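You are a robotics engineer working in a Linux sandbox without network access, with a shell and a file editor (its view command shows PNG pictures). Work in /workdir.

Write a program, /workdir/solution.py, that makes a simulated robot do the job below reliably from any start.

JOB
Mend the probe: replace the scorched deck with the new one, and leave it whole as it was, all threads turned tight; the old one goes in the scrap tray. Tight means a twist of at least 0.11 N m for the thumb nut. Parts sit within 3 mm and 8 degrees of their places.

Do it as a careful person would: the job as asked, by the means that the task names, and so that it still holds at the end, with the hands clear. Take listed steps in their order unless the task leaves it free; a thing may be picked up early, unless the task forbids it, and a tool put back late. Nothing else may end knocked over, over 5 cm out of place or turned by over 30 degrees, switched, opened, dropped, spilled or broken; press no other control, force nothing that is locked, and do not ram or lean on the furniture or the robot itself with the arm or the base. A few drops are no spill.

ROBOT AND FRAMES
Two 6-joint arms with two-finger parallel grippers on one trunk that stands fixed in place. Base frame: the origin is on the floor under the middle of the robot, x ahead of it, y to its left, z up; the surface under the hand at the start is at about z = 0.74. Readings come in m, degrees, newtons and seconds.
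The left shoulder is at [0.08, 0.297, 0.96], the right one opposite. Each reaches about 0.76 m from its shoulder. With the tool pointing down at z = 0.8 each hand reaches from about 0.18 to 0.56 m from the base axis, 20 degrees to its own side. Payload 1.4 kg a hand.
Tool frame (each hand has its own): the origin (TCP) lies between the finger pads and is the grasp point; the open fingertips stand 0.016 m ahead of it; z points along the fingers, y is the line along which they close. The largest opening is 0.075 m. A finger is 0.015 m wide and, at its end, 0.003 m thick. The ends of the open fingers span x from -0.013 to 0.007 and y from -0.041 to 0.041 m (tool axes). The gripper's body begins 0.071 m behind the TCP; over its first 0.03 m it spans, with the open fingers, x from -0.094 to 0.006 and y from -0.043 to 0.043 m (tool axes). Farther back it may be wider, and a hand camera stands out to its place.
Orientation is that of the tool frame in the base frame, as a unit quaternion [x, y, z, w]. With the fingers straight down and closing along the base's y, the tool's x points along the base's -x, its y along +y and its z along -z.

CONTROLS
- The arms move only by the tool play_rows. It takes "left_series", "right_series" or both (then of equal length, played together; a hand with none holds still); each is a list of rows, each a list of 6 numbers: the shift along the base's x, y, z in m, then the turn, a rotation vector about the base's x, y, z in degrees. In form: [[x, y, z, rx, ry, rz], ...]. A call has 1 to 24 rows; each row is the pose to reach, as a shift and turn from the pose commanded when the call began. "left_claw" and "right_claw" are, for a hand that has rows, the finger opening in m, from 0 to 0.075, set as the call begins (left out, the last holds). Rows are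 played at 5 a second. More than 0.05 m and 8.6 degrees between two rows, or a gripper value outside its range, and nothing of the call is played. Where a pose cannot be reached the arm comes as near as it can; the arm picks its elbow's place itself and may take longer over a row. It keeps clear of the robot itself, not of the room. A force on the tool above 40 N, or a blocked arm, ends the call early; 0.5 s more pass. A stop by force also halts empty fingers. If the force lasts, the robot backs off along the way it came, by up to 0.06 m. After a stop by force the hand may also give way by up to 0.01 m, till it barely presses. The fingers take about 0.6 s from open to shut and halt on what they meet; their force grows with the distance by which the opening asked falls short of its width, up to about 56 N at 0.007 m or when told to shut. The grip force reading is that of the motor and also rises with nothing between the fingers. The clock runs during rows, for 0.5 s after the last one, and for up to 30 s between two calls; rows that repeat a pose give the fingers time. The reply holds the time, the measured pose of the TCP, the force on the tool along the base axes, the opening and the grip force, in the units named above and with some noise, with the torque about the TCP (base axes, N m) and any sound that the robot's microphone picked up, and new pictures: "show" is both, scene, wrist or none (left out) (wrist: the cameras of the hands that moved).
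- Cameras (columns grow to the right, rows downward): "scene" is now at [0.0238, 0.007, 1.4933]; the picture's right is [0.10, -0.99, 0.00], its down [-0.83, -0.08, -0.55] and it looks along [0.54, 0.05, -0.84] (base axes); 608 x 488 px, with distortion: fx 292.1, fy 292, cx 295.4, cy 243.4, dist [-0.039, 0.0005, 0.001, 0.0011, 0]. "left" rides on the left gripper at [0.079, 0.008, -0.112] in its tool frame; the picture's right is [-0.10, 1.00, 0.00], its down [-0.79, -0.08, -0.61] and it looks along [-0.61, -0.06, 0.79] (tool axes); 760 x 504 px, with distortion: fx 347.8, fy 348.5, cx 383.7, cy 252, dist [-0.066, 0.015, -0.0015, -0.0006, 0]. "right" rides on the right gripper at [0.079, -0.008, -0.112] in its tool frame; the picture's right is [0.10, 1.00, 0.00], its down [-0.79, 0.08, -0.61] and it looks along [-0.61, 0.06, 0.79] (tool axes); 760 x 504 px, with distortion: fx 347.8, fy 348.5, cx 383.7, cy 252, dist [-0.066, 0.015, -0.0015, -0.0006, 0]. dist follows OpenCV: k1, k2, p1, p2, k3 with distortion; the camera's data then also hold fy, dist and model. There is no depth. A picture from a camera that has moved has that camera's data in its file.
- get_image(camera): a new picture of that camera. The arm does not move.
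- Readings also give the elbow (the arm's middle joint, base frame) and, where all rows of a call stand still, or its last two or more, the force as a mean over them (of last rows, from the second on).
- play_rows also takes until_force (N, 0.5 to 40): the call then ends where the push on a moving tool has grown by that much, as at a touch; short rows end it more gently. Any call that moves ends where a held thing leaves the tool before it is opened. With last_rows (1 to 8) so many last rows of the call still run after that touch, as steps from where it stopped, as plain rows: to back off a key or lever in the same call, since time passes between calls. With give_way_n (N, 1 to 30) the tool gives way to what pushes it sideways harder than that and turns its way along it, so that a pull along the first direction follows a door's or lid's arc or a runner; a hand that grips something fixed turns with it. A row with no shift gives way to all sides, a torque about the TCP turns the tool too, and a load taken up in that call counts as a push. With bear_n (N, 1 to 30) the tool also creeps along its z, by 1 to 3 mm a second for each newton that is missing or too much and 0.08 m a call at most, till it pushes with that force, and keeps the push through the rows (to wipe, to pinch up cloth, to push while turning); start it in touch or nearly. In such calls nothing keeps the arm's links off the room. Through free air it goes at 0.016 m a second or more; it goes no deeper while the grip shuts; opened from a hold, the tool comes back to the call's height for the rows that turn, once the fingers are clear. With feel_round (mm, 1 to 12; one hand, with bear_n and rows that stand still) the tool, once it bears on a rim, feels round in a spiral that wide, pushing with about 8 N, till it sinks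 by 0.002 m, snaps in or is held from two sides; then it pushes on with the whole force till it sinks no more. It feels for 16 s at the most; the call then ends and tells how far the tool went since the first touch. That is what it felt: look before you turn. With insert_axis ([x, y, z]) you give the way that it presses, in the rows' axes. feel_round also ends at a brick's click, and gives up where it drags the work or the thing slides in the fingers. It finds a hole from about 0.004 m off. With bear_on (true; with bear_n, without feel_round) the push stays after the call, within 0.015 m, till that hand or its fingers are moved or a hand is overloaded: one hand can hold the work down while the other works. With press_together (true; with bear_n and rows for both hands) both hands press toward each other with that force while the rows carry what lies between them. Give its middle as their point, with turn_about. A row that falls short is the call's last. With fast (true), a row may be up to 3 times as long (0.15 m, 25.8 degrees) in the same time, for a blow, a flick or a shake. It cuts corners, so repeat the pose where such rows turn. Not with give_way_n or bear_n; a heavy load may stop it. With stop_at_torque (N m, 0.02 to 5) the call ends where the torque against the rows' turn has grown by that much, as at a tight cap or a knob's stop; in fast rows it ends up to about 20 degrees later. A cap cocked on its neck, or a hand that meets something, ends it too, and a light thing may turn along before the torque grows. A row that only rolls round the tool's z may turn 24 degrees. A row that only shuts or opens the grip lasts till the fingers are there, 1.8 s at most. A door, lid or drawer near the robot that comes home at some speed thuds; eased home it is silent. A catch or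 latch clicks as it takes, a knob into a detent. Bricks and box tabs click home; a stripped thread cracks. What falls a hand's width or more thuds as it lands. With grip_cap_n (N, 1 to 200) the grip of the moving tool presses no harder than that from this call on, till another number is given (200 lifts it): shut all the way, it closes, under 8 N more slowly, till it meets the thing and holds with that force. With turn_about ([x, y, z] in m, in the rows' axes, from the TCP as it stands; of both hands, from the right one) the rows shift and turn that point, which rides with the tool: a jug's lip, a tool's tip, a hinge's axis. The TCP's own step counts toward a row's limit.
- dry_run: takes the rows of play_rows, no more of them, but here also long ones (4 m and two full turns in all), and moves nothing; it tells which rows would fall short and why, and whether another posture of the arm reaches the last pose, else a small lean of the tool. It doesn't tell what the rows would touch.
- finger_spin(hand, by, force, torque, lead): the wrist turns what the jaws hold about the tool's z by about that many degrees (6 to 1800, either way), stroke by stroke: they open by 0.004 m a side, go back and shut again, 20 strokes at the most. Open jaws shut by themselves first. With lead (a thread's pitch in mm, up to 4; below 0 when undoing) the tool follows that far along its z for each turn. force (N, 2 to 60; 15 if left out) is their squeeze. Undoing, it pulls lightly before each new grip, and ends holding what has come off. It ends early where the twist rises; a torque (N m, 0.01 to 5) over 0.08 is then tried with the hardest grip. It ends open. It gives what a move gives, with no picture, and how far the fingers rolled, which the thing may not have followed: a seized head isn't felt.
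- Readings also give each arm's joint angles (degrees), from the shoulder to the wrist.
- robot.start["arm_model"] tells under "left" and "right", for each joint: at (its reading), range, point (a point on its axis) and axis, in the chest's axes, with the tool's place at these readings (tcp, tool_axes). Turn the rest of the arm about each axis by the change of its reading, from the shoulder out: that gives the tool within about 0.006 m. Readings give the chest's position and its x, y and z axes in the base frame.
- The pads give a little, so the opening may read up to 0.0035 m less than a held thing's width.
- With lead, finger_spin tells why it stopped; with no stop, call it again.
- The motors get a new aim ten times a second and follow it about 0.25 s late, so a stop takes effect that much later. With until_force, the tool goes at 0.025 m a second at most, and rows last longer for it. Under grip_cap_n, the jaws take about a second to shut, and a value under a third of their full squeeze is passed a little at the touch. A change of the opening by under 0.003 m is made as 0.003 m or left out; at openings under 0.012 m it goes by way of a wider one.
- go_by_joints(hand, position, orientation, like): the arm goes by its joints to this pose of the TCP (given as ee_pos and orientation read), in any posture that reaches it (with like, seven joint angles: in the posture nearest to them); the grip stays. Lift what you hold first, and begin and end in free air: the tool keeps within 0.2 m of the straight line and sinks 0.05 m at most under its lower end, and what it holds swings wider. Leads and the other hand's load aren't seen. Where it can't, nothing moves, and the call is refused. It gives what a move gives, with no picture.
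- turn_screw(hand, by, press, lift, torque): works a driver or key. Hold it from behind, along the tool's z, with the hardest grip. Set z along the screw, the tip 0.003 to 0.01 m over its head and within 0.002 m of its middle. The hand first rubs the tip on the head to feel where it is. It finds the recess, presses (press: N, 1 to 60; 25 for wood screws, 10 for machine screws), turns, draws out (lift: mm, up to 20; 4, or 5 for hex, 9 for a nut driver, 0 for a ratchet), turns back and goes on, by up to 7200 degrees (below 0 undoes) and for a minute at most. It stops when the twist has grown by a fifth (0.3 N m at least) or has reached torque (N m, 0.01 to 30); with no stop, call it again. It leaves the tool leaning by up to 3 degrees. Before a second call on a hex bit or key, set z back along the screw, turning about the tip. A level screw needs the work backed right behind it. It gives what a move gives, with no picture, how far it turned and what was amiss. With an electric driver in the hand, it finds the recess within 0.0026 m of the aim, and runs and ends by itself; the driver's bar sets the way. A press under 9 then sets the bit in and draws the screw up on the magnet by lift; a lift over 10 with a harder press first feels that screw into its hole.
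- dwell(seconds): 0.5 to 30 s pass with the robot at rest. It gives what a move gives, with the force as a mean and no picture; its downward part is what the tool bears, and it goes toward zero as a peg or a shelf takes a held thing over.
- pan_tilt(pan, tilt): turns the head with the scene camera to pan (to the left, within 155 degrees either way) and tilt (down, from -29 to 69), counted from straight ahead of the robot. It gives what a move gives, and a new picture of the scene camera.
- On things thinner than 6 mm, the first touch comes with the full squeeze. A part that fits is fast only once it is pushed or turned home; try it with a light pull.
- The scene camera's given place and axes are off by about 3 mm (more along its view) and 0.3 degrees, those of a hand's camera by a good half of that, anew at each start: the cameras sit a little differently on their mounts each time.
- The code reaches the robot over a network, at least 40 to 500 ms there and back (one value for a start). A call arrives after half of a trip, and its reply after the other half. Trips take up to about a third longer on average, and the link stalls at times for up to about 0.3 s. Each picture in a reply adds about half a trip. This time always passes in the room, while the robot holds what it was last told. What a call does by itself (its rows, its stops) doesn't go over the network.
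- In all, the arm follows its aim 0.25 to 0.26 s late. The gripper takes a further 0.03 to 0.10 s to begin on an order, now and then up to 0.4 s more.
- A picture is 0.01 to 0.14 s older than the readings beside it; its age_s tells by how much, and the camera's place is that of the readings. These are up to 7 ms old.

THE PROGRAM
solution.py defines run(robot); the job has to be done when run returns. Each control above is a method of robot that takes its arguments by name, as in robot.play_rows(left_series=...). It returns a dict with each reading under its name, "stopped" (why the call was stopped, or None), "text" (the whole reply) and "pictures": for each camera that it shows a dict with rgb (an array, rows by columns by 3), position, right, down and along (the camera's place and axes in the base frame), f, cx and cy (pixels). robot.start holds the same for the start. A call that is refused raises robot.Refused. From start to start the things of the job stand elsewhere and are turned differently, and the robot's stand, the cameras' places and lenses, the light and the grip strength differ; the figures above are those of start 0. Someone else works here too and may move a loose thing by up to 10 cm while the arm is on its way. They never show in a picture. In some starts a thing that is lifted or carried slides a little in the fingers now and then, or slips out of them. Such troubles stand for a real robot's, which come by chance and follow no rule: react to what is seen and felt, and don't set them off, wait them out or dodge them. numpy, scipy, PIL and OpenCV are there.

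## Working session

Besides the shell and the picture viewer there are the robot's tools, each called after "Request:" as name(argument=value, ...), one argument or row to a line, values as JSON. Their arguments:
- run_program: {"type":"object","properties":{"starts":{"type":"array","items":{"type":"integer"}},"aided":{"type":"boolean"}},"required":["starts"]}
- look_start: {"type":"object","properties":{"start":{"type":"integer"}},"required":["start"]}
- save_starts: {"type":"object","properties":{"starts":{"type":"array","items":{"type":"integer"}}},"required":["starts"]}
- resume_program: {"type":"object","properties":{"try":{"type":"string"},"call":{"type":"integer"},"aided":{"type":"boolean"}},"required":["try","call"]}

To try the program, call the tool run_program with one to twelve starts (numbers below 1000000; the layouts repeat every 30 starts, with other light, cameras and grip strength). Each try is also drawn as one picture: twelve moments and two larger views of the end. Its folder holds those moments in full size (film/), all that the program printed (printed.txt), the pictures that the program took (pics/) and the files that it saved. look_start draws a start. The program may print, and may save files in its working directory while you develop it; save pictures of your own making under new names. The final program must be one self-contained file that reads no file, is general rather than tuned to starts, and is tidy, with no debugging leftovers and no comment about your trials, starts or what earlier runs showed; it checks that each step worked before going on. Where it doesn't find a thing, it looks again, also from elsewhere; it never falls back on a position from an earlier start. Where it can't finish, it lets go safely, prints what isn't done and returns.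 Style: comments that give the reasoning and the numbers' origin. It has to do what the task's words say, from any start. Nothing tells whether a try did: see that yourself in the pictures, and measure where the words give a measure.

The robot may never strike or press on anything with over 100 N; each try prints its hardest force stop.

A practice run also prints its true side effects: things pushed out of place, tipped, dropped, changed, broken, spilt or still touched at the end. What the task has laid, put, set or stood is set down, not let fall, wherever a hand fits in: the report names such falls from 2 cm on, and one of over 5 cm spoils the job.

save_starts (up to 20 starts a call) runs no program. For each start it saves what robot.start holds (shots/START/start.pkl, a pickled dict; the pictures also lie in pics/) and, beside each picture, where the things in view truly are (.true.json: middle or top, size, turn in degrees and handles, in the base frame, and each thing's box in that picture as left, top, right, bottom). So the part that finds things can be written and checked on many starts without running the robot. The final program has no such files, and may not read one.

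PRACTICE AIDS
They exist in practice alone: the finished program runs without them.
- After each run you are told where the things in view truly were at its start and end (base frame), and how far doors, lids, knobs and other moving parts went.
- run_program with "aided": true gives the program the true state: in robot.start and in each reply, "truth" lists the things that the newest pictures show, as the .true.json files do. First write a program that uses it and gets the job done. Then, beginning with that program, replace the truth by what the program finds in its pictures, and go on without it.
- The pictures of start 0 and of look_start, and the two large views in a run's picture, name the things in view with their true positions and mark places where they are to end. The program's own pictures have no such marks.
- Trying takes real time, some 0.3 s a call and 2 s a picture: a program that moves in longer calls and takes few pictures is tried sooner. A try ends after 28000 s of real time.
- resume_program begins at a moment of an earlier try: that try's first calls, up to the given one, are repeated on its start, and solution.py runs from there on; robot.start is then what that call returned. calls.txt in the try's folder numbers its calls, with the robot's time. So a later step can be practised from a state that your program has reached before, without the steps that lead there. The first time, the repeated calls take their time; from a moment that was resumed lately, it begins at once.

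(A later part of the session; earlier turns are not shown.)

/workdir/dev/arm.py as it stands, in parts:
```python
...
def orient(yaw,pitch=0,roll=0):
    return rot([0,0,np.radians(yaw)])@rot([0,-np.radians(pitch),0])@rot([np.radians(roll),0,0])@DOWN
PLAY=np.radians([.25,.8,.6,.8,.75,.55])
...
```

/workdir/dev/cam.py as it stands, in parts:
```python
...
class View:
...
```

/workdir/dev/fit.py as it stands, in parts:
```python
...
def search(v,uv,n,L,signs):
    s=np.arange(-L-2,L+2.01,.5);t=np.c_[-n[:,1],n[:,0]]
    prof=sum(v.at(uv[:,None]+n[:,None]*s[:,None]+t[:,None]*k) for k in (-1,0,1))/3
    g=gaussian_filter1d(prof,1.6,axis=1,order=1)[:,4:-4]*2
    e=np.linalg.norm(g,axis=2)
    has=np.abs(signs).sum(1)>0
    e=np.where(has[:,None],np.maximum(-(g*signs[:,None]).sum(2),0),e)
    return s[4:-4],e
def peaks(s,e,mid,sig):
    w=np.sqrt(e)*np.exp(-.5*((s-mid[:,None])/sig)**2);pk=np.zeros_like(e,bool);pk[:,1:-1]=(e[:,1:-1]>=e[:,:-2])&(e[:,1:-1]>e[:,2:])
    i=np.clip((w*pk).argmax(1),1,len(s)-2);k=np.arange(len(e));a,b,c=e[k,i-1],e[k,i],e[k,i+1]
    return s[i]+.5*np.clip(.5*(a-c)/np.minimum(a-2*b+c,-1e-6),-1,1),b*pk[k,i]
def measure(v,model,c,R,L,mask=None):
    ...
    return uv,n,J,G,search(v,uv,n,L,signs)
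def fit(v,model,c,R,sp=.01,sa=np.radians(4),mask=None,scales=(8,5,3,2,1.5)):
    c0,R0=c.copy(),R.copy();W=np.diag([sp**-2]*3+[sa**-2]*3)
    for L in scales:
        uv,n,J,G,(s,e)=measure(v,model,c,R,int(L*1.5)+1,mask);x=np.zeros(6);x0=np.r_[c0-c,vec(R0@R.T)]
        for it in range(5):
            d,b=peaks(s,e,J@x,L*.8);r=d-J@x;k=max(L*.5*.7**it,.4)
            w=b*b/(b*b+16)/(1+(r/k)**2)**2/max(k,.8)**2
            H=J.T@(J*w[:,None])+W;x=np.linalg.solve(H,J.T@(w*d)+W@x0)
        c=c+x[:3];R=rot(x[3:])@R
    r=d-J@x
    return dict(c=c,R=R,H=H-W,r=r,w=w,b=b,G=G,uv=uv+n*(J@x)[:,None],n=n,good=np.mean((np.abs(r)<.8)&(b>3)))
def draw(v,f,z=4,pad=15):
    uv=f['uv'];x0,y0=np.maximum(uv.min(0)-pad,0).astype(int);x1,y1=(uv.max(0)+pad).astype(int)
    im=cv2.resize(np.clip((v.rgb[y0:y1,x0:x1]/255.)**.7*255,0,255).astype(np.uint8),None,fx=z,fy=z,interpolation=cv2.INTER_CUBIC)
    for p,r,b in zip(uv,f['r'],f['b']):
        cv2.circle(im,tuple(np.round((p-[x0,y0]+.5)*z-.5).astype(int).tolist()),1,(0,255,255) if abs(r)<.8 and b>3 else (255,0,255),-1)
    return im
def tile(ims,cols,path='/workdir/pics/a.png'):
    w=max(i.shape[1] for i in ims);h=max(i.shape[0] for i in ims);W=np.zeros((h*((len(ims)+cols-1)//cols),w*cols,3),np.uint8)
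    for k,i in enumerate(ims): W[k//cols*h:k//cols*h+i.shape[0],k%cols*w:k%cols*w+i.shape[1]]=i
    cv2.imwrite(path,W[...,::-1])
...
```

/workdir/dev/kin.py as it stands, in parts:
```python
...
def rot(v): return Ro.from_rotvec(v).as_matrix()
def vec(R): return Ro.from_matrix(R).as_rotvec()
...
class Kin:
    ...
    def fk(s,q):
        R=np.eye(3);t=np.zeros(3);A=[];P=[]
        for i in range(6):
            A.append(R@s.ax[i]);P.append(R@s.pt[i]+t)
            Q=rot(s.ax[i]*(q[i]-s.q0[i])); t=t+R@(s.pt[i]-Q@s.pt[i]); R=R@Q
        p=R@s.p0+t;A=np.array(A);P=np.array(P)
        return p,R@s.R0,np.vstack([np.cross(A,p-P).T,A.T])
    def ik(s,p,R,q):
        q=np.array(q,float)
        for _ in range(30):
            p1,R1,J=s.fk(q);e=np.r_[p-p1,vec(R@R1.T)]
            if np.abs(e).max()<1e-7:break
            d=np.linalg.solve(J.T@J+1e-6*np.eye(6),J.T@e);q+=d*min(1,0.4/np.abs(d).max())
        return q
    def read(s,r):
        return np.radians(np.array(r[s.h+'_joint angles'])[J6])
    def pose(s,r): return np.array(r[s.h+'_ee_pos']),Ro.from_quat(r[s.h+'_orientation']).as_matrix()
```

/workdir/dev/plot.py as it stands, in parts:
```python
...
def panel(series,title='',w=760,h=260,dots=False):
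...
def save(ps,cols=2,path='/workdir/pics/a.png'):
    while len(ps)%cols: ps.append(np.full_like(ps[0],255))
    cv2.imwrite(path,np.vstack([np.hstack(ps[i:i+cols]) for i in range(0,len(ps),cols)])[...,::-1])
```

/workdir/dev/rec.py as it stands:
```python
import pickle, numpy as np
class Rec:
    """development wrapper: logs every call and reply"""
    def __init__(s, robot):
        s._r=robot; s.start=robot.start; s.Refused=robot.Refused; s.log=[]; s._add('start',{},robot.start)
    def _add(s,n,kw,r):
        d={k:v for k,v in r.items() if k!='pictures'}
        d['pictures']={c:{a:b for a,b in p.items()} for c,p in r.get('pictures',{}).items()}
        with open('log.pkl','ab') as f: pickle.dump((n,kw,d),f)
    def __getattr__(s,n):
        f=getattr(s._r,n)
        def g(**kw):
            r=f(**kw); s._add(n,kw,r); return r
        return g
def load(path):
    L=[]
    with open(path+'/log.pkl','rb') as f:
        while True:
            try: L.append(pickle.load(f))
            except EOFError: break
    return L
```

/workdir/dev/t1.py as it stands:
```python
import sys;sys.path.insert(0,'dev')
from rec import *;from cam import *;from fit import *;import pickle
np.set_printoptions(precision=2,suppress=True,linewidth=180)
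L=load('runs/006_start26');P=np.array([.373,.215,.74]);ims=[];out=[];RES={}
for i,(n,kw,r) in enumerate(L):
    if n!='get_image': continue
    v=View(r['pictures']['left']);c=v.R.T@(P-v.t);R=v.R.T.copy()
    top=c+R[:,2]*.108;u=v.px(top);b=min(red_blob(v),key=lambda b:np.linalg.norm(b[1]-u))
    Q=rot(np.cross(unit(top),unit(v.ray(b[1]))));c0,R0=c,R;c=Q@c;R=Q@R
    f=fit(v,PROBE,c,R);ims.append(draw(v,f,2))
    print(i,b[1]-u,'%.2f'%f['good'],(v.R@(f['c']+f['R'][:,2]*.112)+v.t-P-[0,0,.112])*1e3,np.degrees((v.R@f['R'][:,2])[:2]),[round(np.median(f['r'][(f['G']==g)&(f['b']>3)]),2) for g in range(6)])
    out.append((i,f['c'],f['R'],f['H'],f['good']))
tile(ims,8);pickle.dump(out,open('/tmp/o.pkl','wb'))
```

View /workdir/pics/a.png

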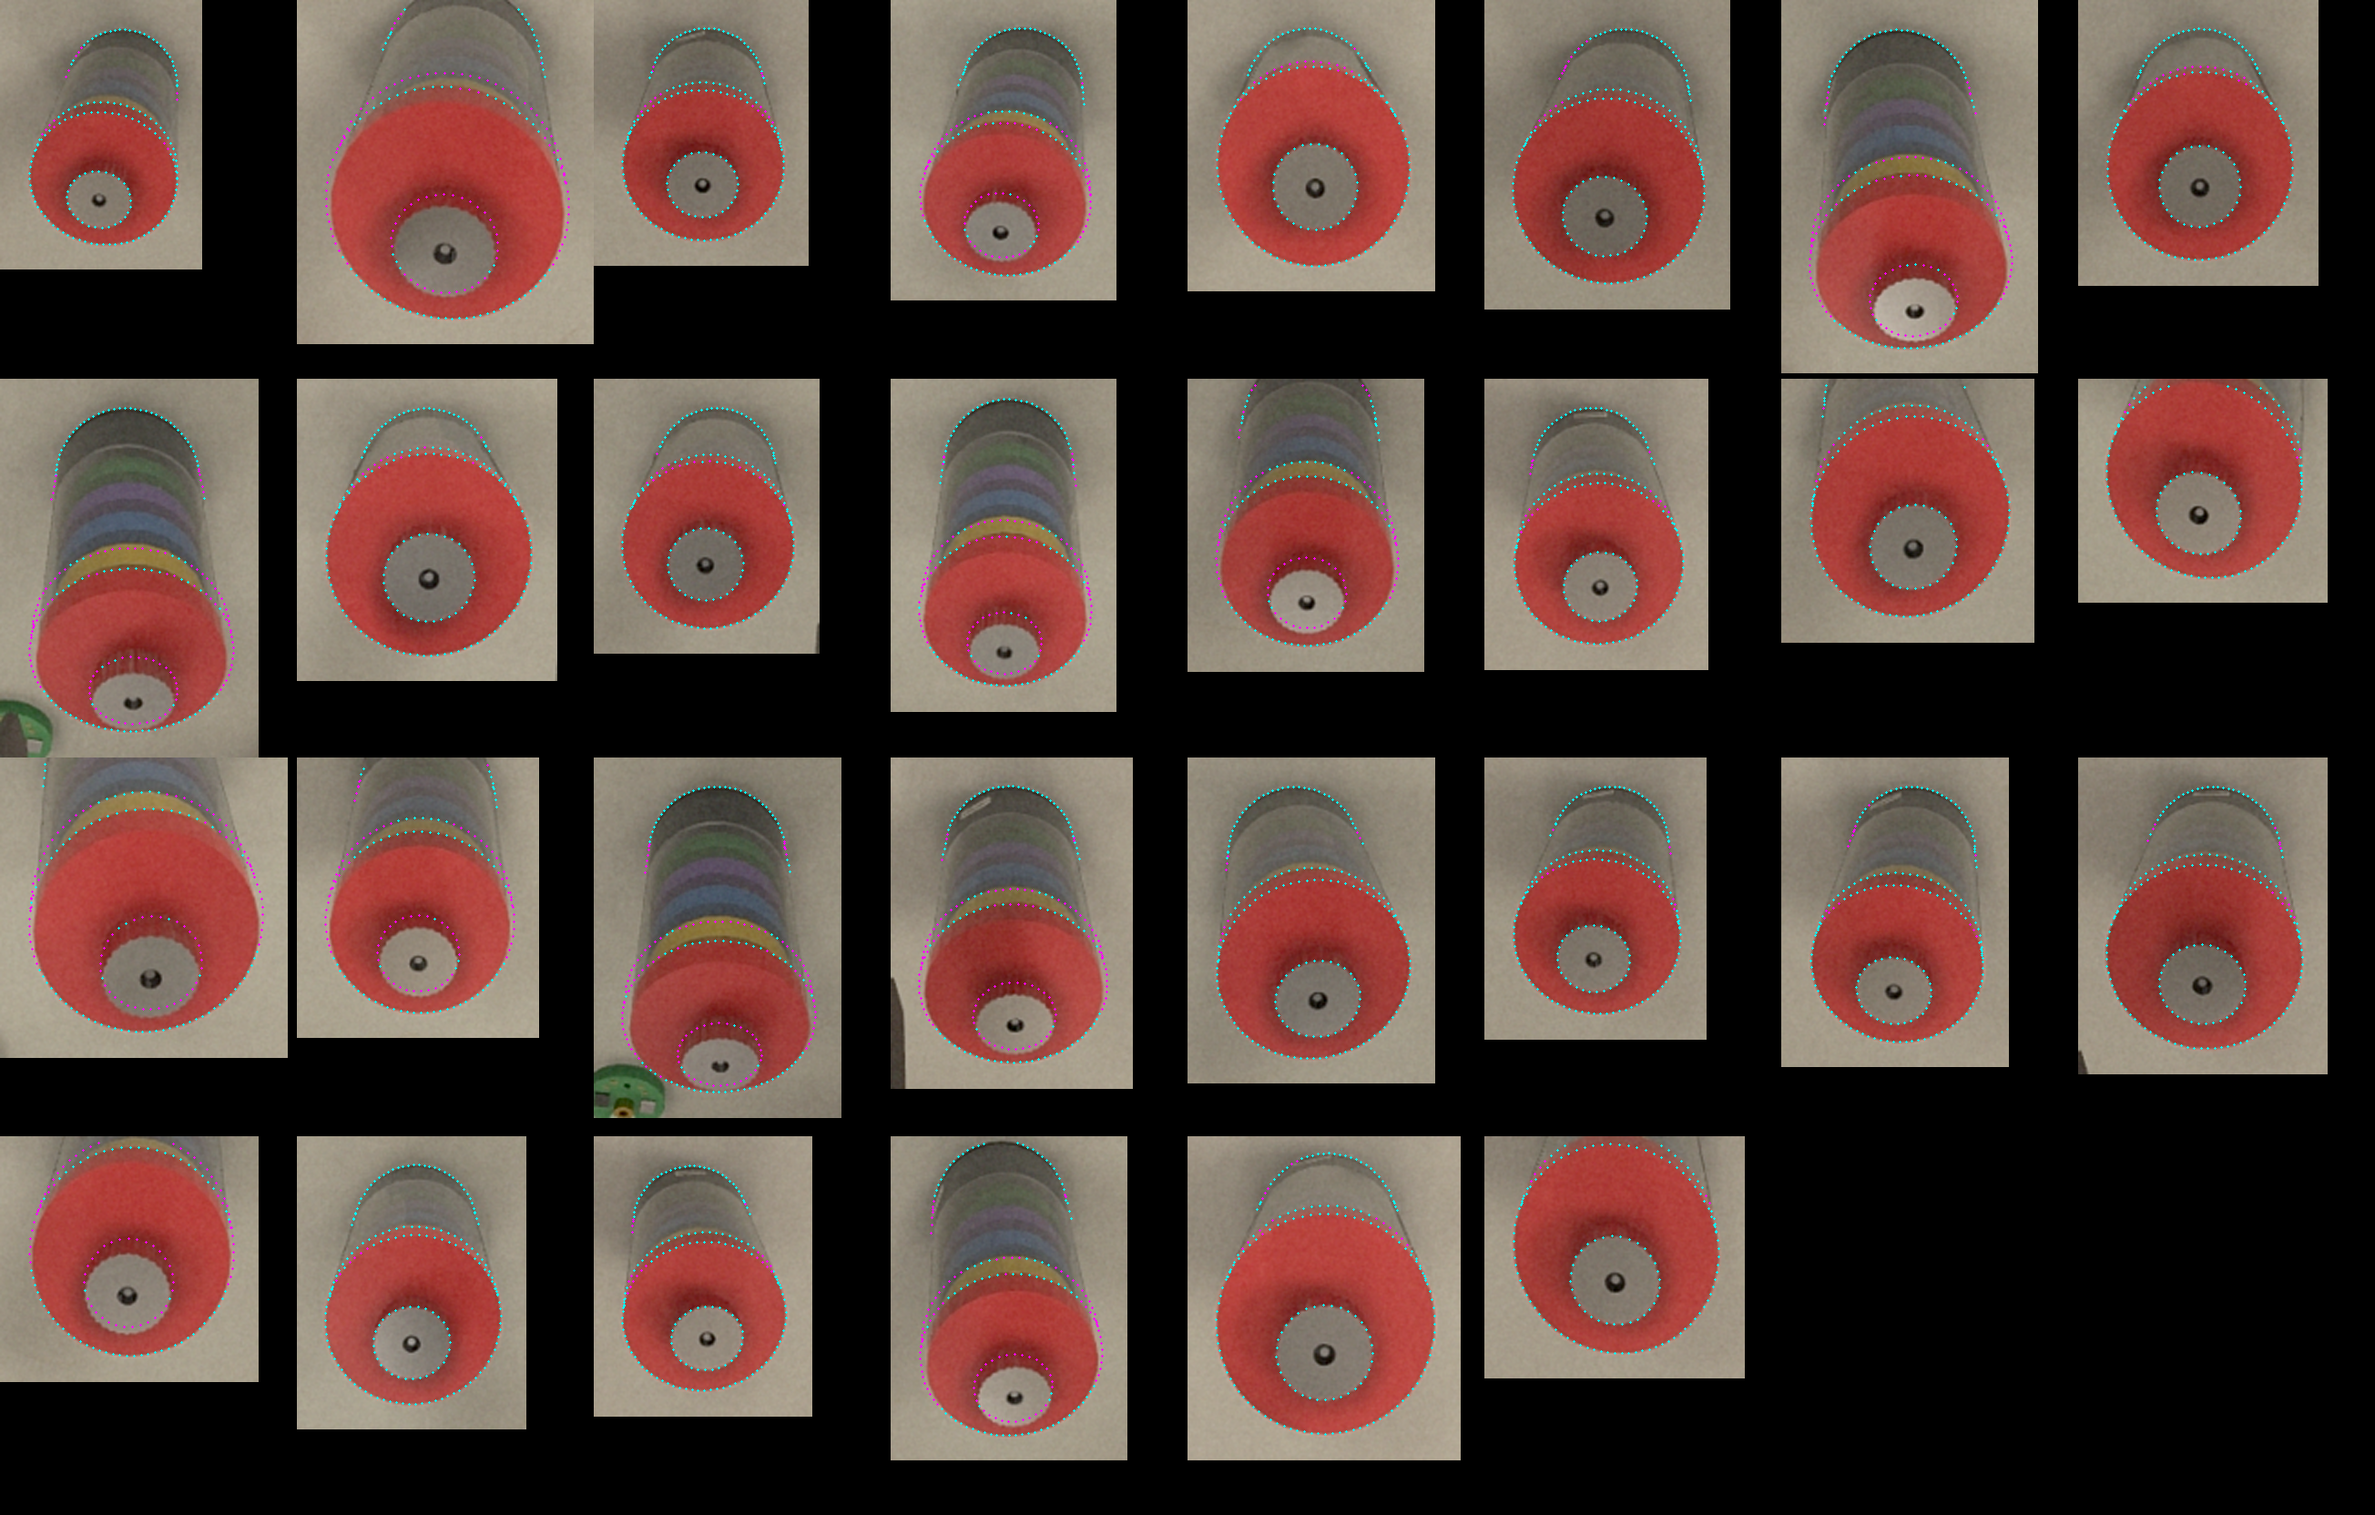

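```bash
cd /workdir; python3 - <<'E'
s=open('dev/fit.py').read()
a=s.index('def fit(');b=s.index('def draw')
s=s[:a]+'''def refine(J,s,e,x,W,x0,ks):
    for k in ks:
        d,b=peaks(s,e,J@x,1.2*k);r=d-J@x
        w=b*b/(b*b+16)/(1+(r/k)**2)**2
        H=J.T@(J*w[:,None]);x=np.linalg.solve(H+W,J.T@(w*d)+W@x0)
    return x,d-J@x,w,b,H
def consensus(J,s,e,W,x0,n=1500):
    rng=np.random.default_rng(0);pk=np.zeros_like(e);pk[:,1:-1]=e[:,1:-1]*((e[:,1:-1]>=e[:,:-2])&(e[:,1:-1]>e[:,2:]))
    pr=(pk**2/(pk**2+36))**2+1e-9;pick=rng.choice(pr.size,(n,6),p=(pr/pr.sum()).ravel());i,j=np.divmod(pick,len(s))
    A=J[i];X=np.linalg.solve(A.transpose(0,2,1)@A+W,(A.transpose(0,2,1)@s[j][...,None])+(W@x0)[:,None])[...,0]
    sat=e*e/(e*e+25)
    def score(X):
        k=np.round((X@J.T-s[0])*2).astype(int);ok=(k>=0)&(k<len(s))
        return (sat[np.arange(len(J)),np.clip(k,0,len(s)-1)]*ok).sum(1)-((X-x0)@W*(X-x0)).sum(1)
    X=np.array([refine(J,s,e,x,W,x0,(2,1.2,.8))[0] for x in np.vstack([X[np.argsort(-score(X))[:12]],x0*0])])
    return X[score(X).argmax()]
def fit(v,model,c,R,sp=.01,sa=np.radians(4),mask=None,reach=(12,5)):
    c0,R0=c.copy(),R.copy();W=np.diag([sp**-2]*3+[sa**-2]*3)
    for L in tuple(reach)+(0,0):
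        uv,n,J,G,(s,e)=measure(v,model,c,R,max(L,3),mask);x0=np.r_[c0-c,vec(R0@R.T)]
        if L: x=consensus(J,s,e,W,x0)
        else: x,r,w,b,H=refine(J,s,e,np.zeros(6),W*.25,x0,(1,.7,.5,.5))
        c=c+x[:3];R=rot(x[3:])@R
    return dict(c=c,R=R,H=H,r=r,w=w,b=b,G=G,uv=uv+n*(J@x)[:,None],n=n,good=np.mean((np.abs(r)<.8)&(b>3)))
'''+s[b:]
open('dev/fit.py','w').write(s)
E
time python3 dev/t1.py 2>/dev/null | sed 's/np.float64//g' | cut -c1-70
cat > dev/t2.py <<'E'
import sys;sys.path.insert(0,'dev')
from rec import *;from cam import *;from fit import *;from kin import *;import pickle
from scipy.optimize import least_squares
np.set_printoptions(precision=2,suppress=True,linewidth=180)
L=load('runs/006_start26');K=Kin(L[0][2],'left');O=pickle.load(open('/tmp/o.pkl','rb'));D=[]
for i,c,R,H,g in O:
    if g<.8: continue
    v=View(L[i][2]['pictures']['left']);r=L[i-1][2];p,Rt=K.pose(r)
    D.append([v,p,Rt,c,R,H,K.read(r),np.sign(K.read(r)-K.read(L[i-2][2])),np.sign(K.read(r)-K.read(L[i-4][2] if L[i-4][0]!='get_image' else L[i-5][2]))])
Rc=Ro.from_matrix([d[2].T@d[0].R for d in D]).mean().as_matrix();tc=np.mean([d[2].T@(d[0].t-d[1]) for d in D],0)
print(np.std([d[2].T@(d[0].t-d[1]) for d in D],0)*1e3)
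for d in D:
    Rt=d[0].R@Rc.T;d[6]=K.ik(d[0].t-Rt@tc,Rt,d[6])
def grav(q):
    p,R,J=K.fk(q);return p,R,J
def res(x,mode,raw=False):
    o=[];E=[]
    for v,p,Rt,c,R,H,q,s1,s2 in D:
        J=K.fk(q)[2]
        dq=x[9:15]*(mode>0)+(mode>1)*x[15:21]*J[2]/.3+(mode>2)*x[21:27]*s1+(mode>3)*x[27:33]*s2
        p,Rt,_=K.fk(q+dq);Rw=Rt@rot(x[6:9])@Rc;t=p+Rt@(tc+x[3:6])
        cp=Rw.T@(np.array([.373,.215,.74])+x[:3]-t);a=Rw.T[:,2];e=np.r_[cp-c,np.cross(R[:,2],a)]
        w,V=np.linalg.eigh(H);o.append((V*np.sqrt(np.maximum(w,0))).T@e/10)
        E.append(np.r_[Rw@(cp+a*.112-c-R[:,2]*.112)*1e3,np.degrees(Rw@e[3:])[:2]])
    if raw: return np.array(E)
    return np.r_[np.concatenate(o),x[:3]/.0004,x[3:6]/.002,x[6:9]/.003,x[9:]/.03]
for mode in range(5):
    s=least_squares(res,np.zeros(33),args=(mode,),x_scale=.001);E=res(s.x,mode,True)
    print(mode,round(s.cost,1),E.std(0),'\n   ',s.x[:6]*1e3,np.degrees(s.x[6:9]),np.degrees(s.x[9:]).reshape(4,6)[:mode].tolist() and np.degrees(s.x[9:]).reshape(4,6)[:mode])
    if mode==1: E1=E
print(E1)
E
python3 dev/t2.py
```

```text
16 [ 2.25 -0.27] 0.92 [ 3.8   0.74 -4.06] [-0.69 -1.36] [(0.01), (1.12
20 [10.39 -4.64] 0.94 [ 4.07  4.05 -3.19] [-0.75 -2.09] [(-0.08), (0.4
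24 [ 3.51 -2.91] 0.88 [-0.23  2.53 -4.55] [-0.1  -0.94] [(0.08), (0.87
28 [ 3.76 -0.93] 0.94 [ 4.15 -1.88 -3.59] [-0.85 -1.18] [(-0.01), (0.4
32 [10.76  0.76] 0.90 [ 4.29  5.53 -3.6 ] [-0.45 -1.66] [(0.02), (0.04
36 [ 7.98 -2.04] 0.92 [ 2.48  4.02 -4.66] [-0.42 -1.59] [(0.02), (0.77
40 [ 7.49 -0.83] 0.93 [ 6.24  1.23 -1.61] [-1.   -2.16] [(0.04), (0.17
44 [6.77 0.13] 0.88 [ 3.83  3.03 -4.18] [-0.44 -1.36] [(0.01), (0.32),
48 [ 6.97 -6.91] 0.96 [ 4.47 -2.98 -3.29] [-1.31 -1.41] [(0.02), (0.11
52 [7.07 1.74] 0.94 [ 5.03 -0.3  -3.11] [-0.52 -1.3 ] [(0.02), (0.12),
56 [ 5.92 -0.73] 0.92 [ 3.95  1.   -3.82] [-0.36 -1.15] [(0.06), (0.35
60 [ 7.9  -4.28] 0.96 [ 5.99 -1.58 -3.62] [-1.32 -1.59] [(0.0), (0.13)
64 [ 8.88 -1.47] 0.95 [ 7.06  1.9  -2.84] [-0.98 -2.08] [(-0.04), (0.1
68 [5.11 0.72] 0.90 [ 1.3   4.98 -3.72] [-0.2  -1.36] [(0.02), (0.99),
72 [11.87  1.07] 0.95 [ 7.66  2.38 -2.09] [-0.89 -1.77] [(-0.03), (0.4
76 [10.24  2.17] 0.97 [ 1.38  6.91 -3.89] [-0.08 -2.26] [(nan), (nan),
80 [12.67 -2.07] 0.98 [ 6.94 -2.95 -1.27] [-1.32 -1.5 ] [(nan), (0.1),
84 [6.88 1.78] 0.92 [ 4.27  5.37 -2.1 ] [-0.46 -2.23] [(0.11), (1.04),
88 [ 4.76 -6.91] 0.93 [ 2.96 -2.68 -3.34] [-1.13 -1.29] [(0.01), (-0.1
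92 [ 2.17 -3.89] 0.96 [ 2.3   1.91 -2.83] [-0.3  -1.58] [(0.01), (0.32
96 [6.53 1.71] 0.95 [ 6.05 -1.03 -2.02] [-0.86 -1.43] [(0.03), (0.86),
100 [ 3.53 -0.93] 0.95 [ 1.39  3.27 -4.39] [-0.53 -1.42] [(0.05), (0.7
104 [ 3.68 -2.45] 0.92 [ 2.34  2.72 -3.96] [-0.39 -1.74] [(-0.0), (0.3
108 [ 8.19 -2.88] 0.93 [-0.7   4.86 -4.22] [-0.12 -1.55] [(0.02), (1.1
112 [10.51  0.91] 0.97 [ 7.68  0.66 -2.85] [-1.27 -1.66] [(nan), (nan)
116 [8.72 0.38] 0.97 [ 4.75 -3.55 -2.26] [-0.69 -1.13] [(0.02), (0.5),
121 [ 0.84 -3.78] 0.89 [ 0.24  1.18 -4.12] [-0.24 -1.08] [(0.03), (0.7
125 [ 7.7  -0.08] 0.93 [ 6.95  1.74 -1.85] [-0.98 -2.15] [(0.03), (-0.
129 [ 9.63 -0.51] 0.92 [ 0.83  5.72 -4.46] [-0.22 -1.64] [(0.01), (0.0
133 [12.07 -0.65] 0.96 [ 0.95  7.32 -3.9 ] [-0.01 -2.12] [(nan), (nan)
[0.38 0.32 0.21]
0 85.4 [0.72 1.13 0.68 0.25 0.18] 
    [ 0.51 -0.25  0.23  3.37 -3.33 -4.41] [ 0.47  0.01 -0.73] []
1 23.6 [0.51 0.62 0.31 0.14 0.17] 
    [-0.27  0.06  0.1   2.91 -1.13 -5.29] [ 0.04 -0.02 -0.  ] [[-1.01  0.03  0.34 -0.18 -1.36  2.45]]
2 19.0 [0.4  0.6  0.31 0.12 0.12] 
    [-0.14  0.03 -0.02  3.43 -1.02 -2.45] [ 0.03  0.02 -0.01] [[-1.01  0.13 -0.25  0.42 -1.35  2.53]
 [ 0.    0.21 -0.08 -0.93 -0.91 -0.07]]
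3 9.9 [0.25 0.48 0.36 0.07 0.09] 
    [-0.04 -0.   -0.01  2.93 -0.86 -1.16] [ 0.03  0.05 -0.01] [[-0.99 -0.25 -0.55  0.63 -1.39  2.46]
 [-0.   -0.04 -0.31 -1.   -0.42  0.  ]
 [-0.1  -0.08 -0.   -0.03 -0.08  0.18]]
4 8.2 [0.26 0.39 0.33 0.08 0.08] 
    [-0.   -0.01 -0.    2.78 -0.98 -1.15] [ 0.04  0.06 -0.01] [[-0.98 -0.18 -0.58  0.65 -1.38  2.36]
 [ 0.    0.01 -0.33 -0.96 -0.82 -0.01]
 [-0.11 -0.07 -0.   -0.03 -0.11  0.13]
 [-0.04  0.02 -0.01 -0.02  0.02  0.07]]
[[-0.61  0.69 -0.35 -0.12 -0.01]
 [ 0.35 -0.62 -0.18 -0.34  0.2 ]
 [ 0.91 -0.31 -0.16 -0.01 -0.45]
 [-0.03  0.66 -0.37  0.05  0.04]
 [-0.76 -0.57  0.27 -0.28  0.1 ]
 [ 0.73 -0.65  0.15 -0.2  -0.22]
 [-0.21  0.44 -0.45 -0.23  0.3 ]
 [ 0.61  0.49  0.19 -0.1  -0.17]
 [-0.16 -0.31  0.02  0.13  0.18]
 [ 0.59  0.06 -0.23 -0.26 -0.07]
 [ 1.01 -0.55 -0.18 -0.13 -0.33]
 [-0.6  -0.06  0.32  0.02  0.14]
 [-0.38  0.19  0.33 -0.17  0.06]
 [-0.81 -0.04 -0.07 -0.03 -0.1 ]
 [-0.18 -0.46  0.02 -0.09  0.02]
 [-0.53  0.11  0.55 -0.29 -0.04]
 [ 0.35  0.11 -0.48  0.14 -0.03]
 [-0.54  0.59 -0.23 -0.28  0.09]
 [ 0.09 -1.08 -0.3   0.11  0.1 ]
 [ 0.52  0.21 -0.38 -0.16 -0.06]
 [ 0.11  0.81 -0.47  0.    0.17]
 [ 0.03 -0.19 -0.32 -0.14 -0.09]
 [ 0.05  1.34  0.06 -0.15 -0.08]
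 [ 0.35 -1.01 -0.33 -0.22 -0.23]
 [-0.17  0.59 -0.03  0.07  0.14]
 [-0.06 -0.32 -0.66 -0.14 -0.13]
 [ 1.    1.48 -0.18 -0.08 -0.35]
 [-0.17  0.39  0.1  -0.2   0.16]
 [ 0.02 -0.35  0.   -0.11 -0.13]
 [-0.47 -0.54  0.61 -0.36 -0.05]]
real	0m1.401s
user	0m2.446s
sys	0m0.136s
```

```bash
cd /workdir; cat > dev/t3.py <<'E'
import sys;sys.path.insert(0,'dev')
from rec import *;from cam import *;from fit import *;from kin import *;import pickle
from scipy.optimize import least_squares
np.set_printoptions(precision=1,suppress=True,linewidth=180)
# outline of one finger: outer edge from root to tip, then the far edge of the inner face
N=np.array([(4.3,22.5,-46),(4.3,7.4,-11),(4.3,2.3,16.3),(4.3,.5,16.3),(-5,.5,16),(-17,.5,7),(-37,.5,-15.4)])*1e-3
data=[]
def add(r,h,key):
    v=View(r['pictures'][h]);R=Ro.from_quat(r[h+'_orientation']).as_matrix()
    data.append(dict(v=v,Rc=R.T@v.R,tc=R.T@(v.t-r[h+'_ee_pos']),w=r[h+'_opening'],key=key,h=h))
for s in range(40):
    r=pickle.load(open(f'shots/{s}/start.pkl','rb'))
    for h in ('left','right'): add(r,h,(s,h))
for run,s in (('runs/006_start26',26),('runs/006_start28',28)):
  for n,kw,r in load(run):
    for h in ('left','right'):
        if n=='play_rows' and h in r['pictures'] and r[h+'_opening']>.02: add(r,h,(s,h))
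def pts(N,w,cnt):
    P=[];T=[]
    for sg in (1,-1):
        M=(N+[0,w/2,0])*[1,sg,1]
        for i,n in enumerate(cnt):
            f=(np.arange(n)+.5)/n;P.append(M[i]+f[:,None]*(M[i+1]-M[i]));T.append(np.tile(unit(M[i+1]-M[i])*sg,(n,1)))
    return np.vstack(P),np.vstack(T)
cnt=[20,20,4,8,12,20];off={d['key']:np.zeros(3) for d in data}
def meas(d,L):
    v=d['v'];P,T=pts(N,d['w'],cnt);X=(P-d['tc']-off[d['key']])@d['Rc'];uv=v.px(X);t=unit(v.px(X+1e-4*T@d['Rc'])-uv);n=np.c_[t[:,1],-t[:,0]]
    g=np.stack([((v.px(X+1e-5*e@d['Rc'])-uv)*n).sum(1)/1e-5 for e in np.eye(3)],1)
    return uv,n,g,search(v,uv,n,L,np.tile(DARK,(len(uv),1)))
for it in range(6):
    A=[];B=[];good=[];ims=[]
    for d in data:
        for L in ((16,5) if it==0 else (4,)):
            uv,n,g,(s,e)=meas(d,L);W=np.eye(3)/.003**2
            x=consensus(-g,s,e,W,-off[d['key']],600);x,r,w,b,H=refine(-g,s,e,x,W,-off[d['key']],(1.5,1,.7));off[d['key']]=off[d['key']]+x
        good.append(np.mean((np.abs(r)<.8)&(b>3)))
        P0=pts(N,d['w'],cnt)[0];Jn=np.stack([((pts(N+1e-5*np.eye(N.size)[k].reshape(N.shape),d['w'],cnt)[0]-P0)*g).sum(1)/1e-5 for k in range(N.size)],1)
        sw=np.sqrt(w)*(1 if d['w']>.07 else 3);Gw=g*sw[:,None];Pm=np.eye(len(w))-Gw@np.linalg.pinv(Gw)
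        A.append(Pm@(Jn*sw[:,None]));B.append(Pm@(r*sw));ims.append(dict(uv=uv+n*(-g@x)[:,None],r=r,b=b))
    A=np.vstack(A);B=np.concatenate(B);N=N+np.linalg.solve(A.T@A+np.eye(N.size)/.0004**2,A.T@B).reshape(N.shape)
    m=np.mean(list(off.values()),0);m[1]=0;N-=m
    for k in off: off[k]=off[k]-m
    print(it,np.mean(good).round(3),np.min(good).round(2),m*1e3)
print((N*1e3).round(2).tolist())
for h in ('left','right'):
    o=np.array([v for k,v in off.items() if k[1]==h])*1e3;print(h,o.mean(0),o.std(0))
    tot=np.array([d['tc']+off[d['key']] for d in data if d['h']==h])*1e3;print(tot.mean(0),tot.std(0))
print(off[(26,'left')]*1e3,off[(0,'left')]*1e3,off[(30,'left')]*1e3)
o=np.argsort(good)[:4];tile([draw(data[i]['v'],ims[i],2) for i in list(o)+[0,1]],2)
E
python3 dev/t3.py
```

```text
0 0.094 0.04 [ 2.   0.  -0.2]
1 0.089 0.02 [ 0.4  0.  -0.4]
2 0.093 0.04 [ 0.2  0.  -0.4]
3 0.094 0.03 [ 0.1  0.  -0.3]
4 0.096 0.04 [ 0.1  0.  -0.3]
5 0.1 0.04 [ 0.1  0.  -0.4]
[[1.44, 22.1, -44.3], [1.78, 6.53, -8.86], [0.96, 2.92, 18.5], [1.3, 0.63, 17.8], [-8.3, 0.66, 17.93], [-19.92, 0.66, 8.88], [-39.88, 0.7, -13.6]]
left [-1.5 -1.  -0.4] [2.7 3.5 1.8]
[  77.5    7.6 -111.6] [2.6 3.8 1.7]
right [ 1.5 -0.6  0.4] [2.2 2.1 1.7]
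[  80.3   -7.5 -112.1] [2.2 2.7 1.6]
[-0.8  3.9 -1.2] [-4.5 -3.6 -1.9] [-1.1  2.6  0.2]
```

View /workdir/pics/a.png

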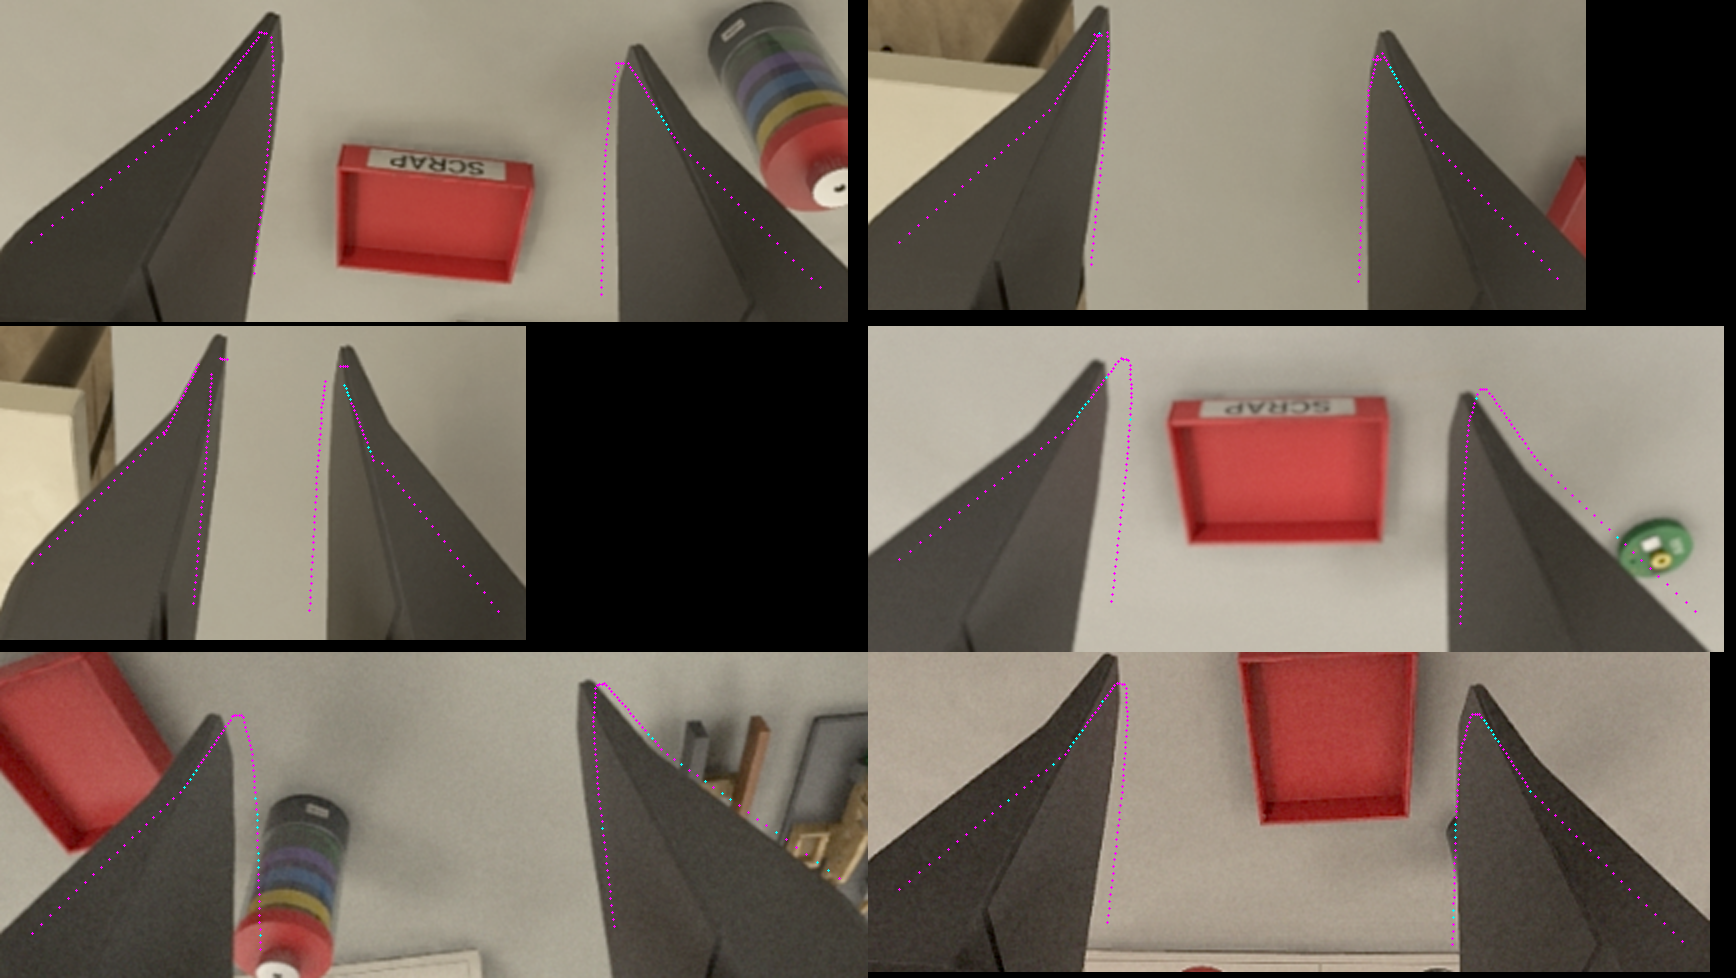

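```bash
cd /workdir; sed -i 's/n=np.c_\[t\[:,1\],-t\[:,0\]\]/n=np.c_[-t[:,1],t[:,0]]/' dev/t3.py; python3 dev/t3.py
```

```text
0 0.662 0.51 [-1.8  0.   0.2]
1 0.951 0.69 [-0.2  0.   0.6]
2 0.971 0.73 [0.  0.  0.5]
3 0.971 0.74 [0.1 0.  0.2]
4 0.971 0.74 [0.1 0.  0.1]
5 0.971 0.74 [0.1 0.  0.1]
[[6.74, 22.17, -47.85], [6.61, 7.23, -11.82], [6.5, 2.42, 15.45], [5.79, -0.06, 15.54], [-4.44, -0.11, 15.62], [-16.62, -0.14, 2.06], [-34.52, 1.04, -17.82]]
left [-0.  -0.2 -0.6] [1.8 1.1 1.6]
[  79.     7.5 -111.6] [1.7 0.9 1.4]
right [0.  0.4 0.6] [1.7 1.1 1.6]
[  79.    -7.2 -111.9] [1.6 1.1 1.4]
[ 1.2 -1.2 -0.8] [-2.7  0.2 -0.3] [ 2.2 -1.7 -2.5]
```

View /workdir/pics/a.png

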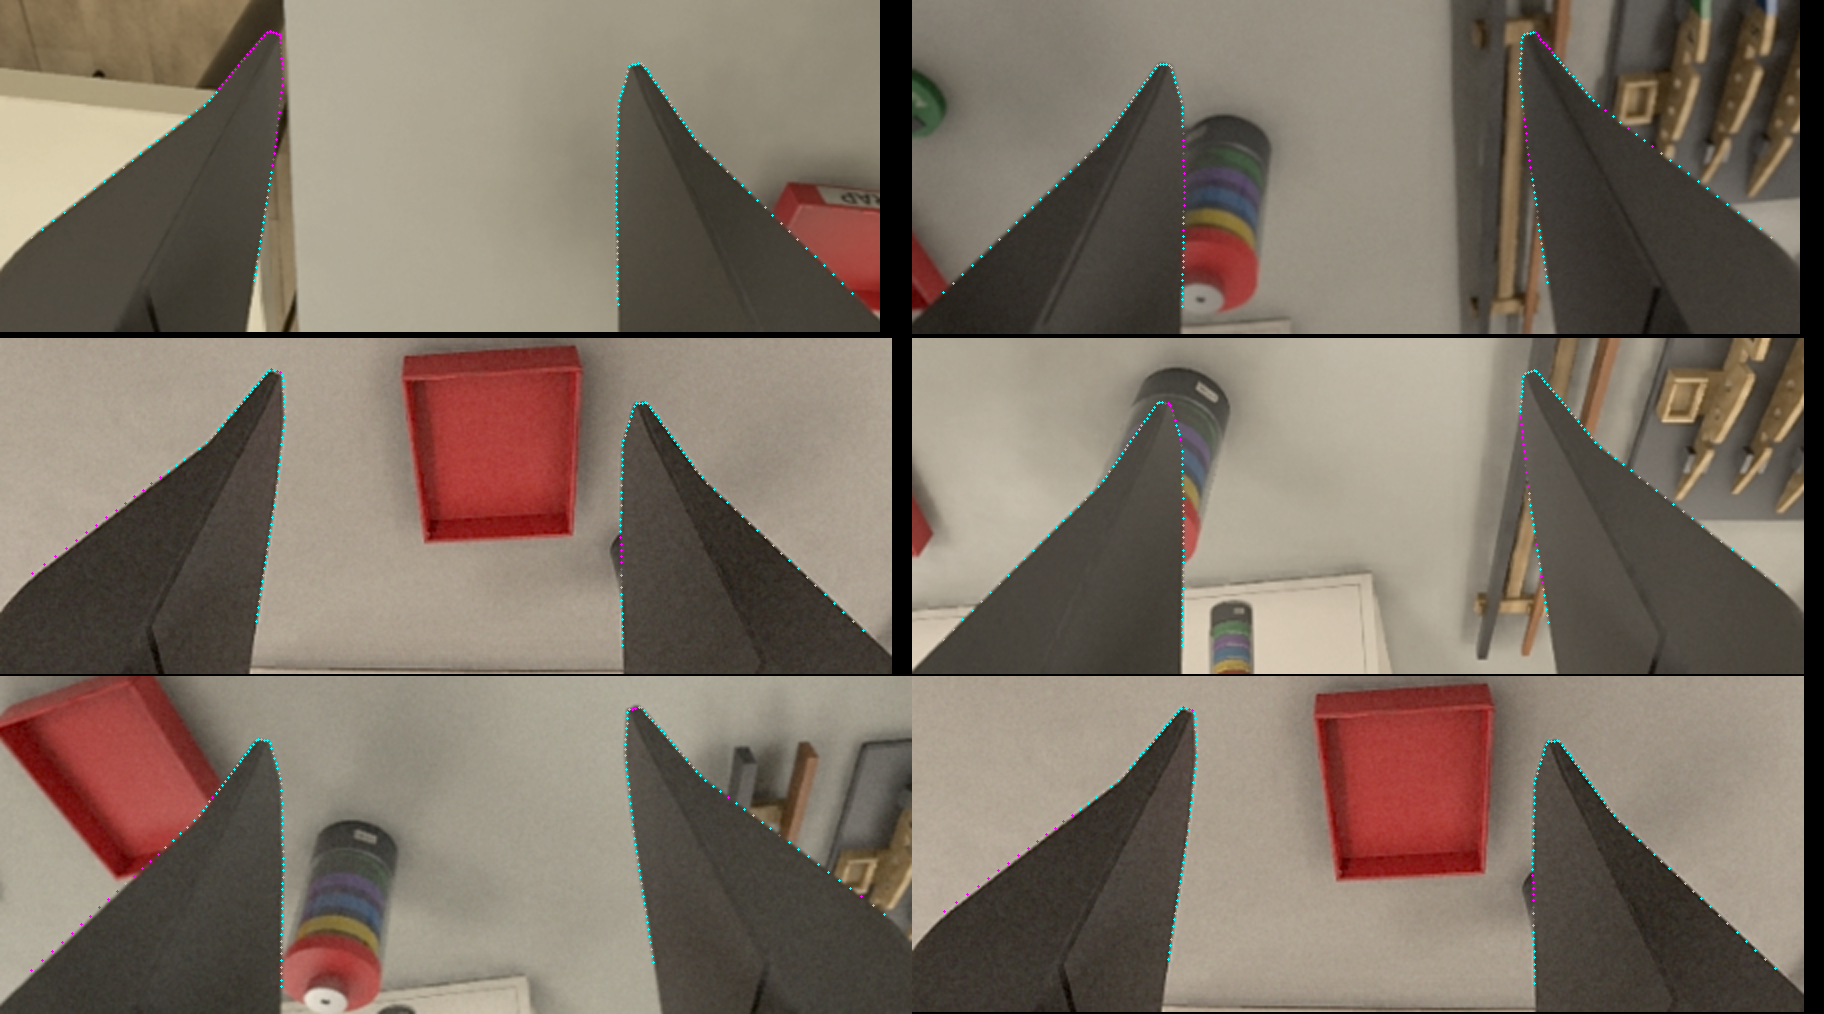

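```bash
cd /workdir; cat > solution.py <<'E'
import sys; sys.path.insert(0,'/workdir/dev')
import numpy as np
from rec import Rec
from arm import *
def run(robot):
    robot=Rec(robot)
    K=Kin(robot.start,'left');p,R=K.pose(robot.start);qc=[K.ik(p,R,K.read(robot.start))]
    def play(qs):
        p0,R0,_=K.fk(qc[0]);rows=[]
        for q in qs:
            p1,R1,_=K.fk(q);rows.append([*map(float,p1-p0),*map(float,np.degrees(vec(R1@R0.T)))])
        qc[0]=qs[-1].copy();return robot.play_rows(left_series=rows)
    q1=K.ik(np.array([.39,.27,.88]),orient(0,-8),qc[0])
    play([qc[0]+(q1-qc[0])*k/12 for k in range(1,13)])
    for i in range(8): play([qc[0]])
    for j in range(6):
        st=np.radians(0.05 if j==0 else 0.1)*np.eye(6)[j]
        for sg,k in ((1,22),(-1,36),(1,14)):
            for i in range(k): play([qc[0]+sg*st])
    rng=np.random.default_rng(1)
    for i in range(40):
        t=q1+np.radians(rng.uniform(-.6,.6,6))
        amp=np.array([1.3,1.15,1.0,.85,.7,.55,.4,.2,0]) if i<20 else np.array([1,1,1,1,.8,.8,.6,.6,0])
        play([t+PLAY*a*(-1)**k for k,a in enumerate(amp)])
E
```

```text
(no output)
```

Request:
run_program(
  starts=[3],
)

```text
start 3: the program ran to its end; ended at 445 s after 481 calls; force stops 0; side effects: none; picture: runs/007_start3/film.png
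truly, at the start (base frame, m): probe base middle [0.484, 0.186, 0.802], turned -134.0 degrees; new deck middle [0.36, -0.079, 0.749], turned 55.0 degrees; camera deck middle [0.484, 0.186, 0.797], turned -134.0 degrees; compass deck middle [0.484, 0.186, 0.815], turned -134.0 degrees; radio deck middle [0.484, 0.186, 0.833], turned -134.0 degrees; probe shell middle [0.484, 0.186, 0.806], turned -134.0 degrees; probe lid middle [0.484, 0.186, 0.847], turned -134.0 degrees; thumb nut middle [0.484, 0.186, 0.859], turned -134.0 degrees; scorched deck middle [0.484, 0.186, 0.779], turned -134.0 degrees; scrap tray top [0.55, -0.09, 0.744], turned -90.0 degrees; main spar middle [0.54, 0.397, 0.759], turned 0.0 degrees; scrap tray middle [0.55, -0.09, 0.752], turned -90.0 degrees; rear spar middle [0.54, 0.433, 0.758], turned 0.0 degrees; servo rib middle [0.468, 0.494, 0.761], turned -90.0 degrees; spar rest middle [0.54, 0.415, 0.747], turned 0.0 degrees; wing rib middle [0.467, 0.547, 0.76], turned -90.0 degrees
truly, at the end (base frame, m): probe base middle [0.484, 0.186, 0.802], turned -134.0 degrees; new deck middle [0.36, -0.079, 0.749], turned 55.0 degrees; camera deck middle [0.484, 0.186, 0.797], turned -134.0 degrees; compass deck middle [0.484, 0.186, 0.815], turned -134.0 degrees; radio deck middle [0.484, 0.186, 0.833], turned -134.0 degrees; probe shell middle [0.484, 0.186, 0.806], turned -134.0 degrees; probe lid middle [0.484, 0.186, 0.847], turned -134.0 degrees; thumb nut middle [0.484, 0.186, 0.859], turned -134.0 degrees; scorched deck middle [0.484, 0.186, 0.779], turned -134.0 degrees; scrap tray top [0.55, -0.09, 0.744], turned -90.0 degrees; main spar middle [0.54, 0.397, 0.759], turned 0.0 degrees; rear spar middle [0.54, 0.433, 0.758],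 turned 0.0 degrees; spar rest middle [0.54, 0.415, 0.747], turned 0.0 degrees; servo rib middle [0.468, 0.494, 0.761], turned -90.0 degrees; wing rib middle [0.467, 0.547, 0.76], turned -90.0 degrees; rib holder middle [0.472, 0.555, 0.748], turned -90.0 degrees
```

```bash
cd /workdir; python3 - <<'E'
import sys;sys.path.insert(0,'dev')
from rec import *;from kin import *;from plot import *
np.set_printoptions(precision=2,suppress=True,linewidth=180)
L=load('runs/007_start3');K=Kin(L[0][2],'left')
p,R=K.pose(L[0][2]);q=K.read(L[0][2]);QC=[];QM=[];C=[];M=[]
for n,kw,r in L[1:]:
    d=np.array(kw['left_series'][-1]);p=p+d[:3];R=rot(np.radians(d[3:]))@R
    pm,Rm=K.pose(r);qr=K.read(r);p1,R1,J=K.fk(qr)
    A=np.vstack([J[:3]/5e-5,J[3:]/6e-4,np.eye(6)/5e-4]);b=np.r_[(pm-p1)/5e-5,vec(Rm@R1.T)/6e-4,np.zeros(6)]
    qm=qr+np.linalg.lstsq(A,b,rcond=None)[0];q=K.ik(p,R,qm);QC.append(q);QM.append(qm);C.append(p);M.append(pm)
QC,QM=np.degrees(QC),np.degrees(QM);C,M=np.array(C)*1e3,np.array(M)*1e3
print(M[:9]-C[:9])
ps=[panel([QC[9+72*j:81+72*j,j],QM[9+72*j:81+72*j,j]],'j%d'%j) for j in range(6)]
ps.append(panel([(QM-QC)[:441,j] for j in range(6)],'lag'))
ps.append(panel([(M-C)[441:,j] for j in range(3)],'dither err'))
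save(ps)
for a in (slice(441,461),slice(461,481)): print((QM-QC)[a].mean(0),(QM-QC)[a].std(0),(M-C)[a].mean(0),(M-C)[a].std(0))
E
```

```text
[[-5.5 -0.6  2.4]
 [-5.1 -0.6  2.3]
 [-5.1 -0.6  2.3]
 [-5.  -0.6  2.3]
 [-5.  -0.6  2.3]
 [-4.8 -0.6  2.3]
 [-4.8 -0.6  2.3]
 [-4.7 -0.6  2.3]
 [-4.6 -0.6  2.3]]
[ 0.05  0.17  0.12 -0.05  0.06  0.08] [0.14 0.21 0.12 0.13 0.08 0.12] [-0.69 -0.1  -1.34] [0.69 0.82 1.09]
[ 0.01  0.12  0.06 -0.09  0.    0.02] [0.13 0.18 0.15 0.14 0.09 0.12] [-0.12 -0.07 -0.96] [0.62 0.83 1.01]
```

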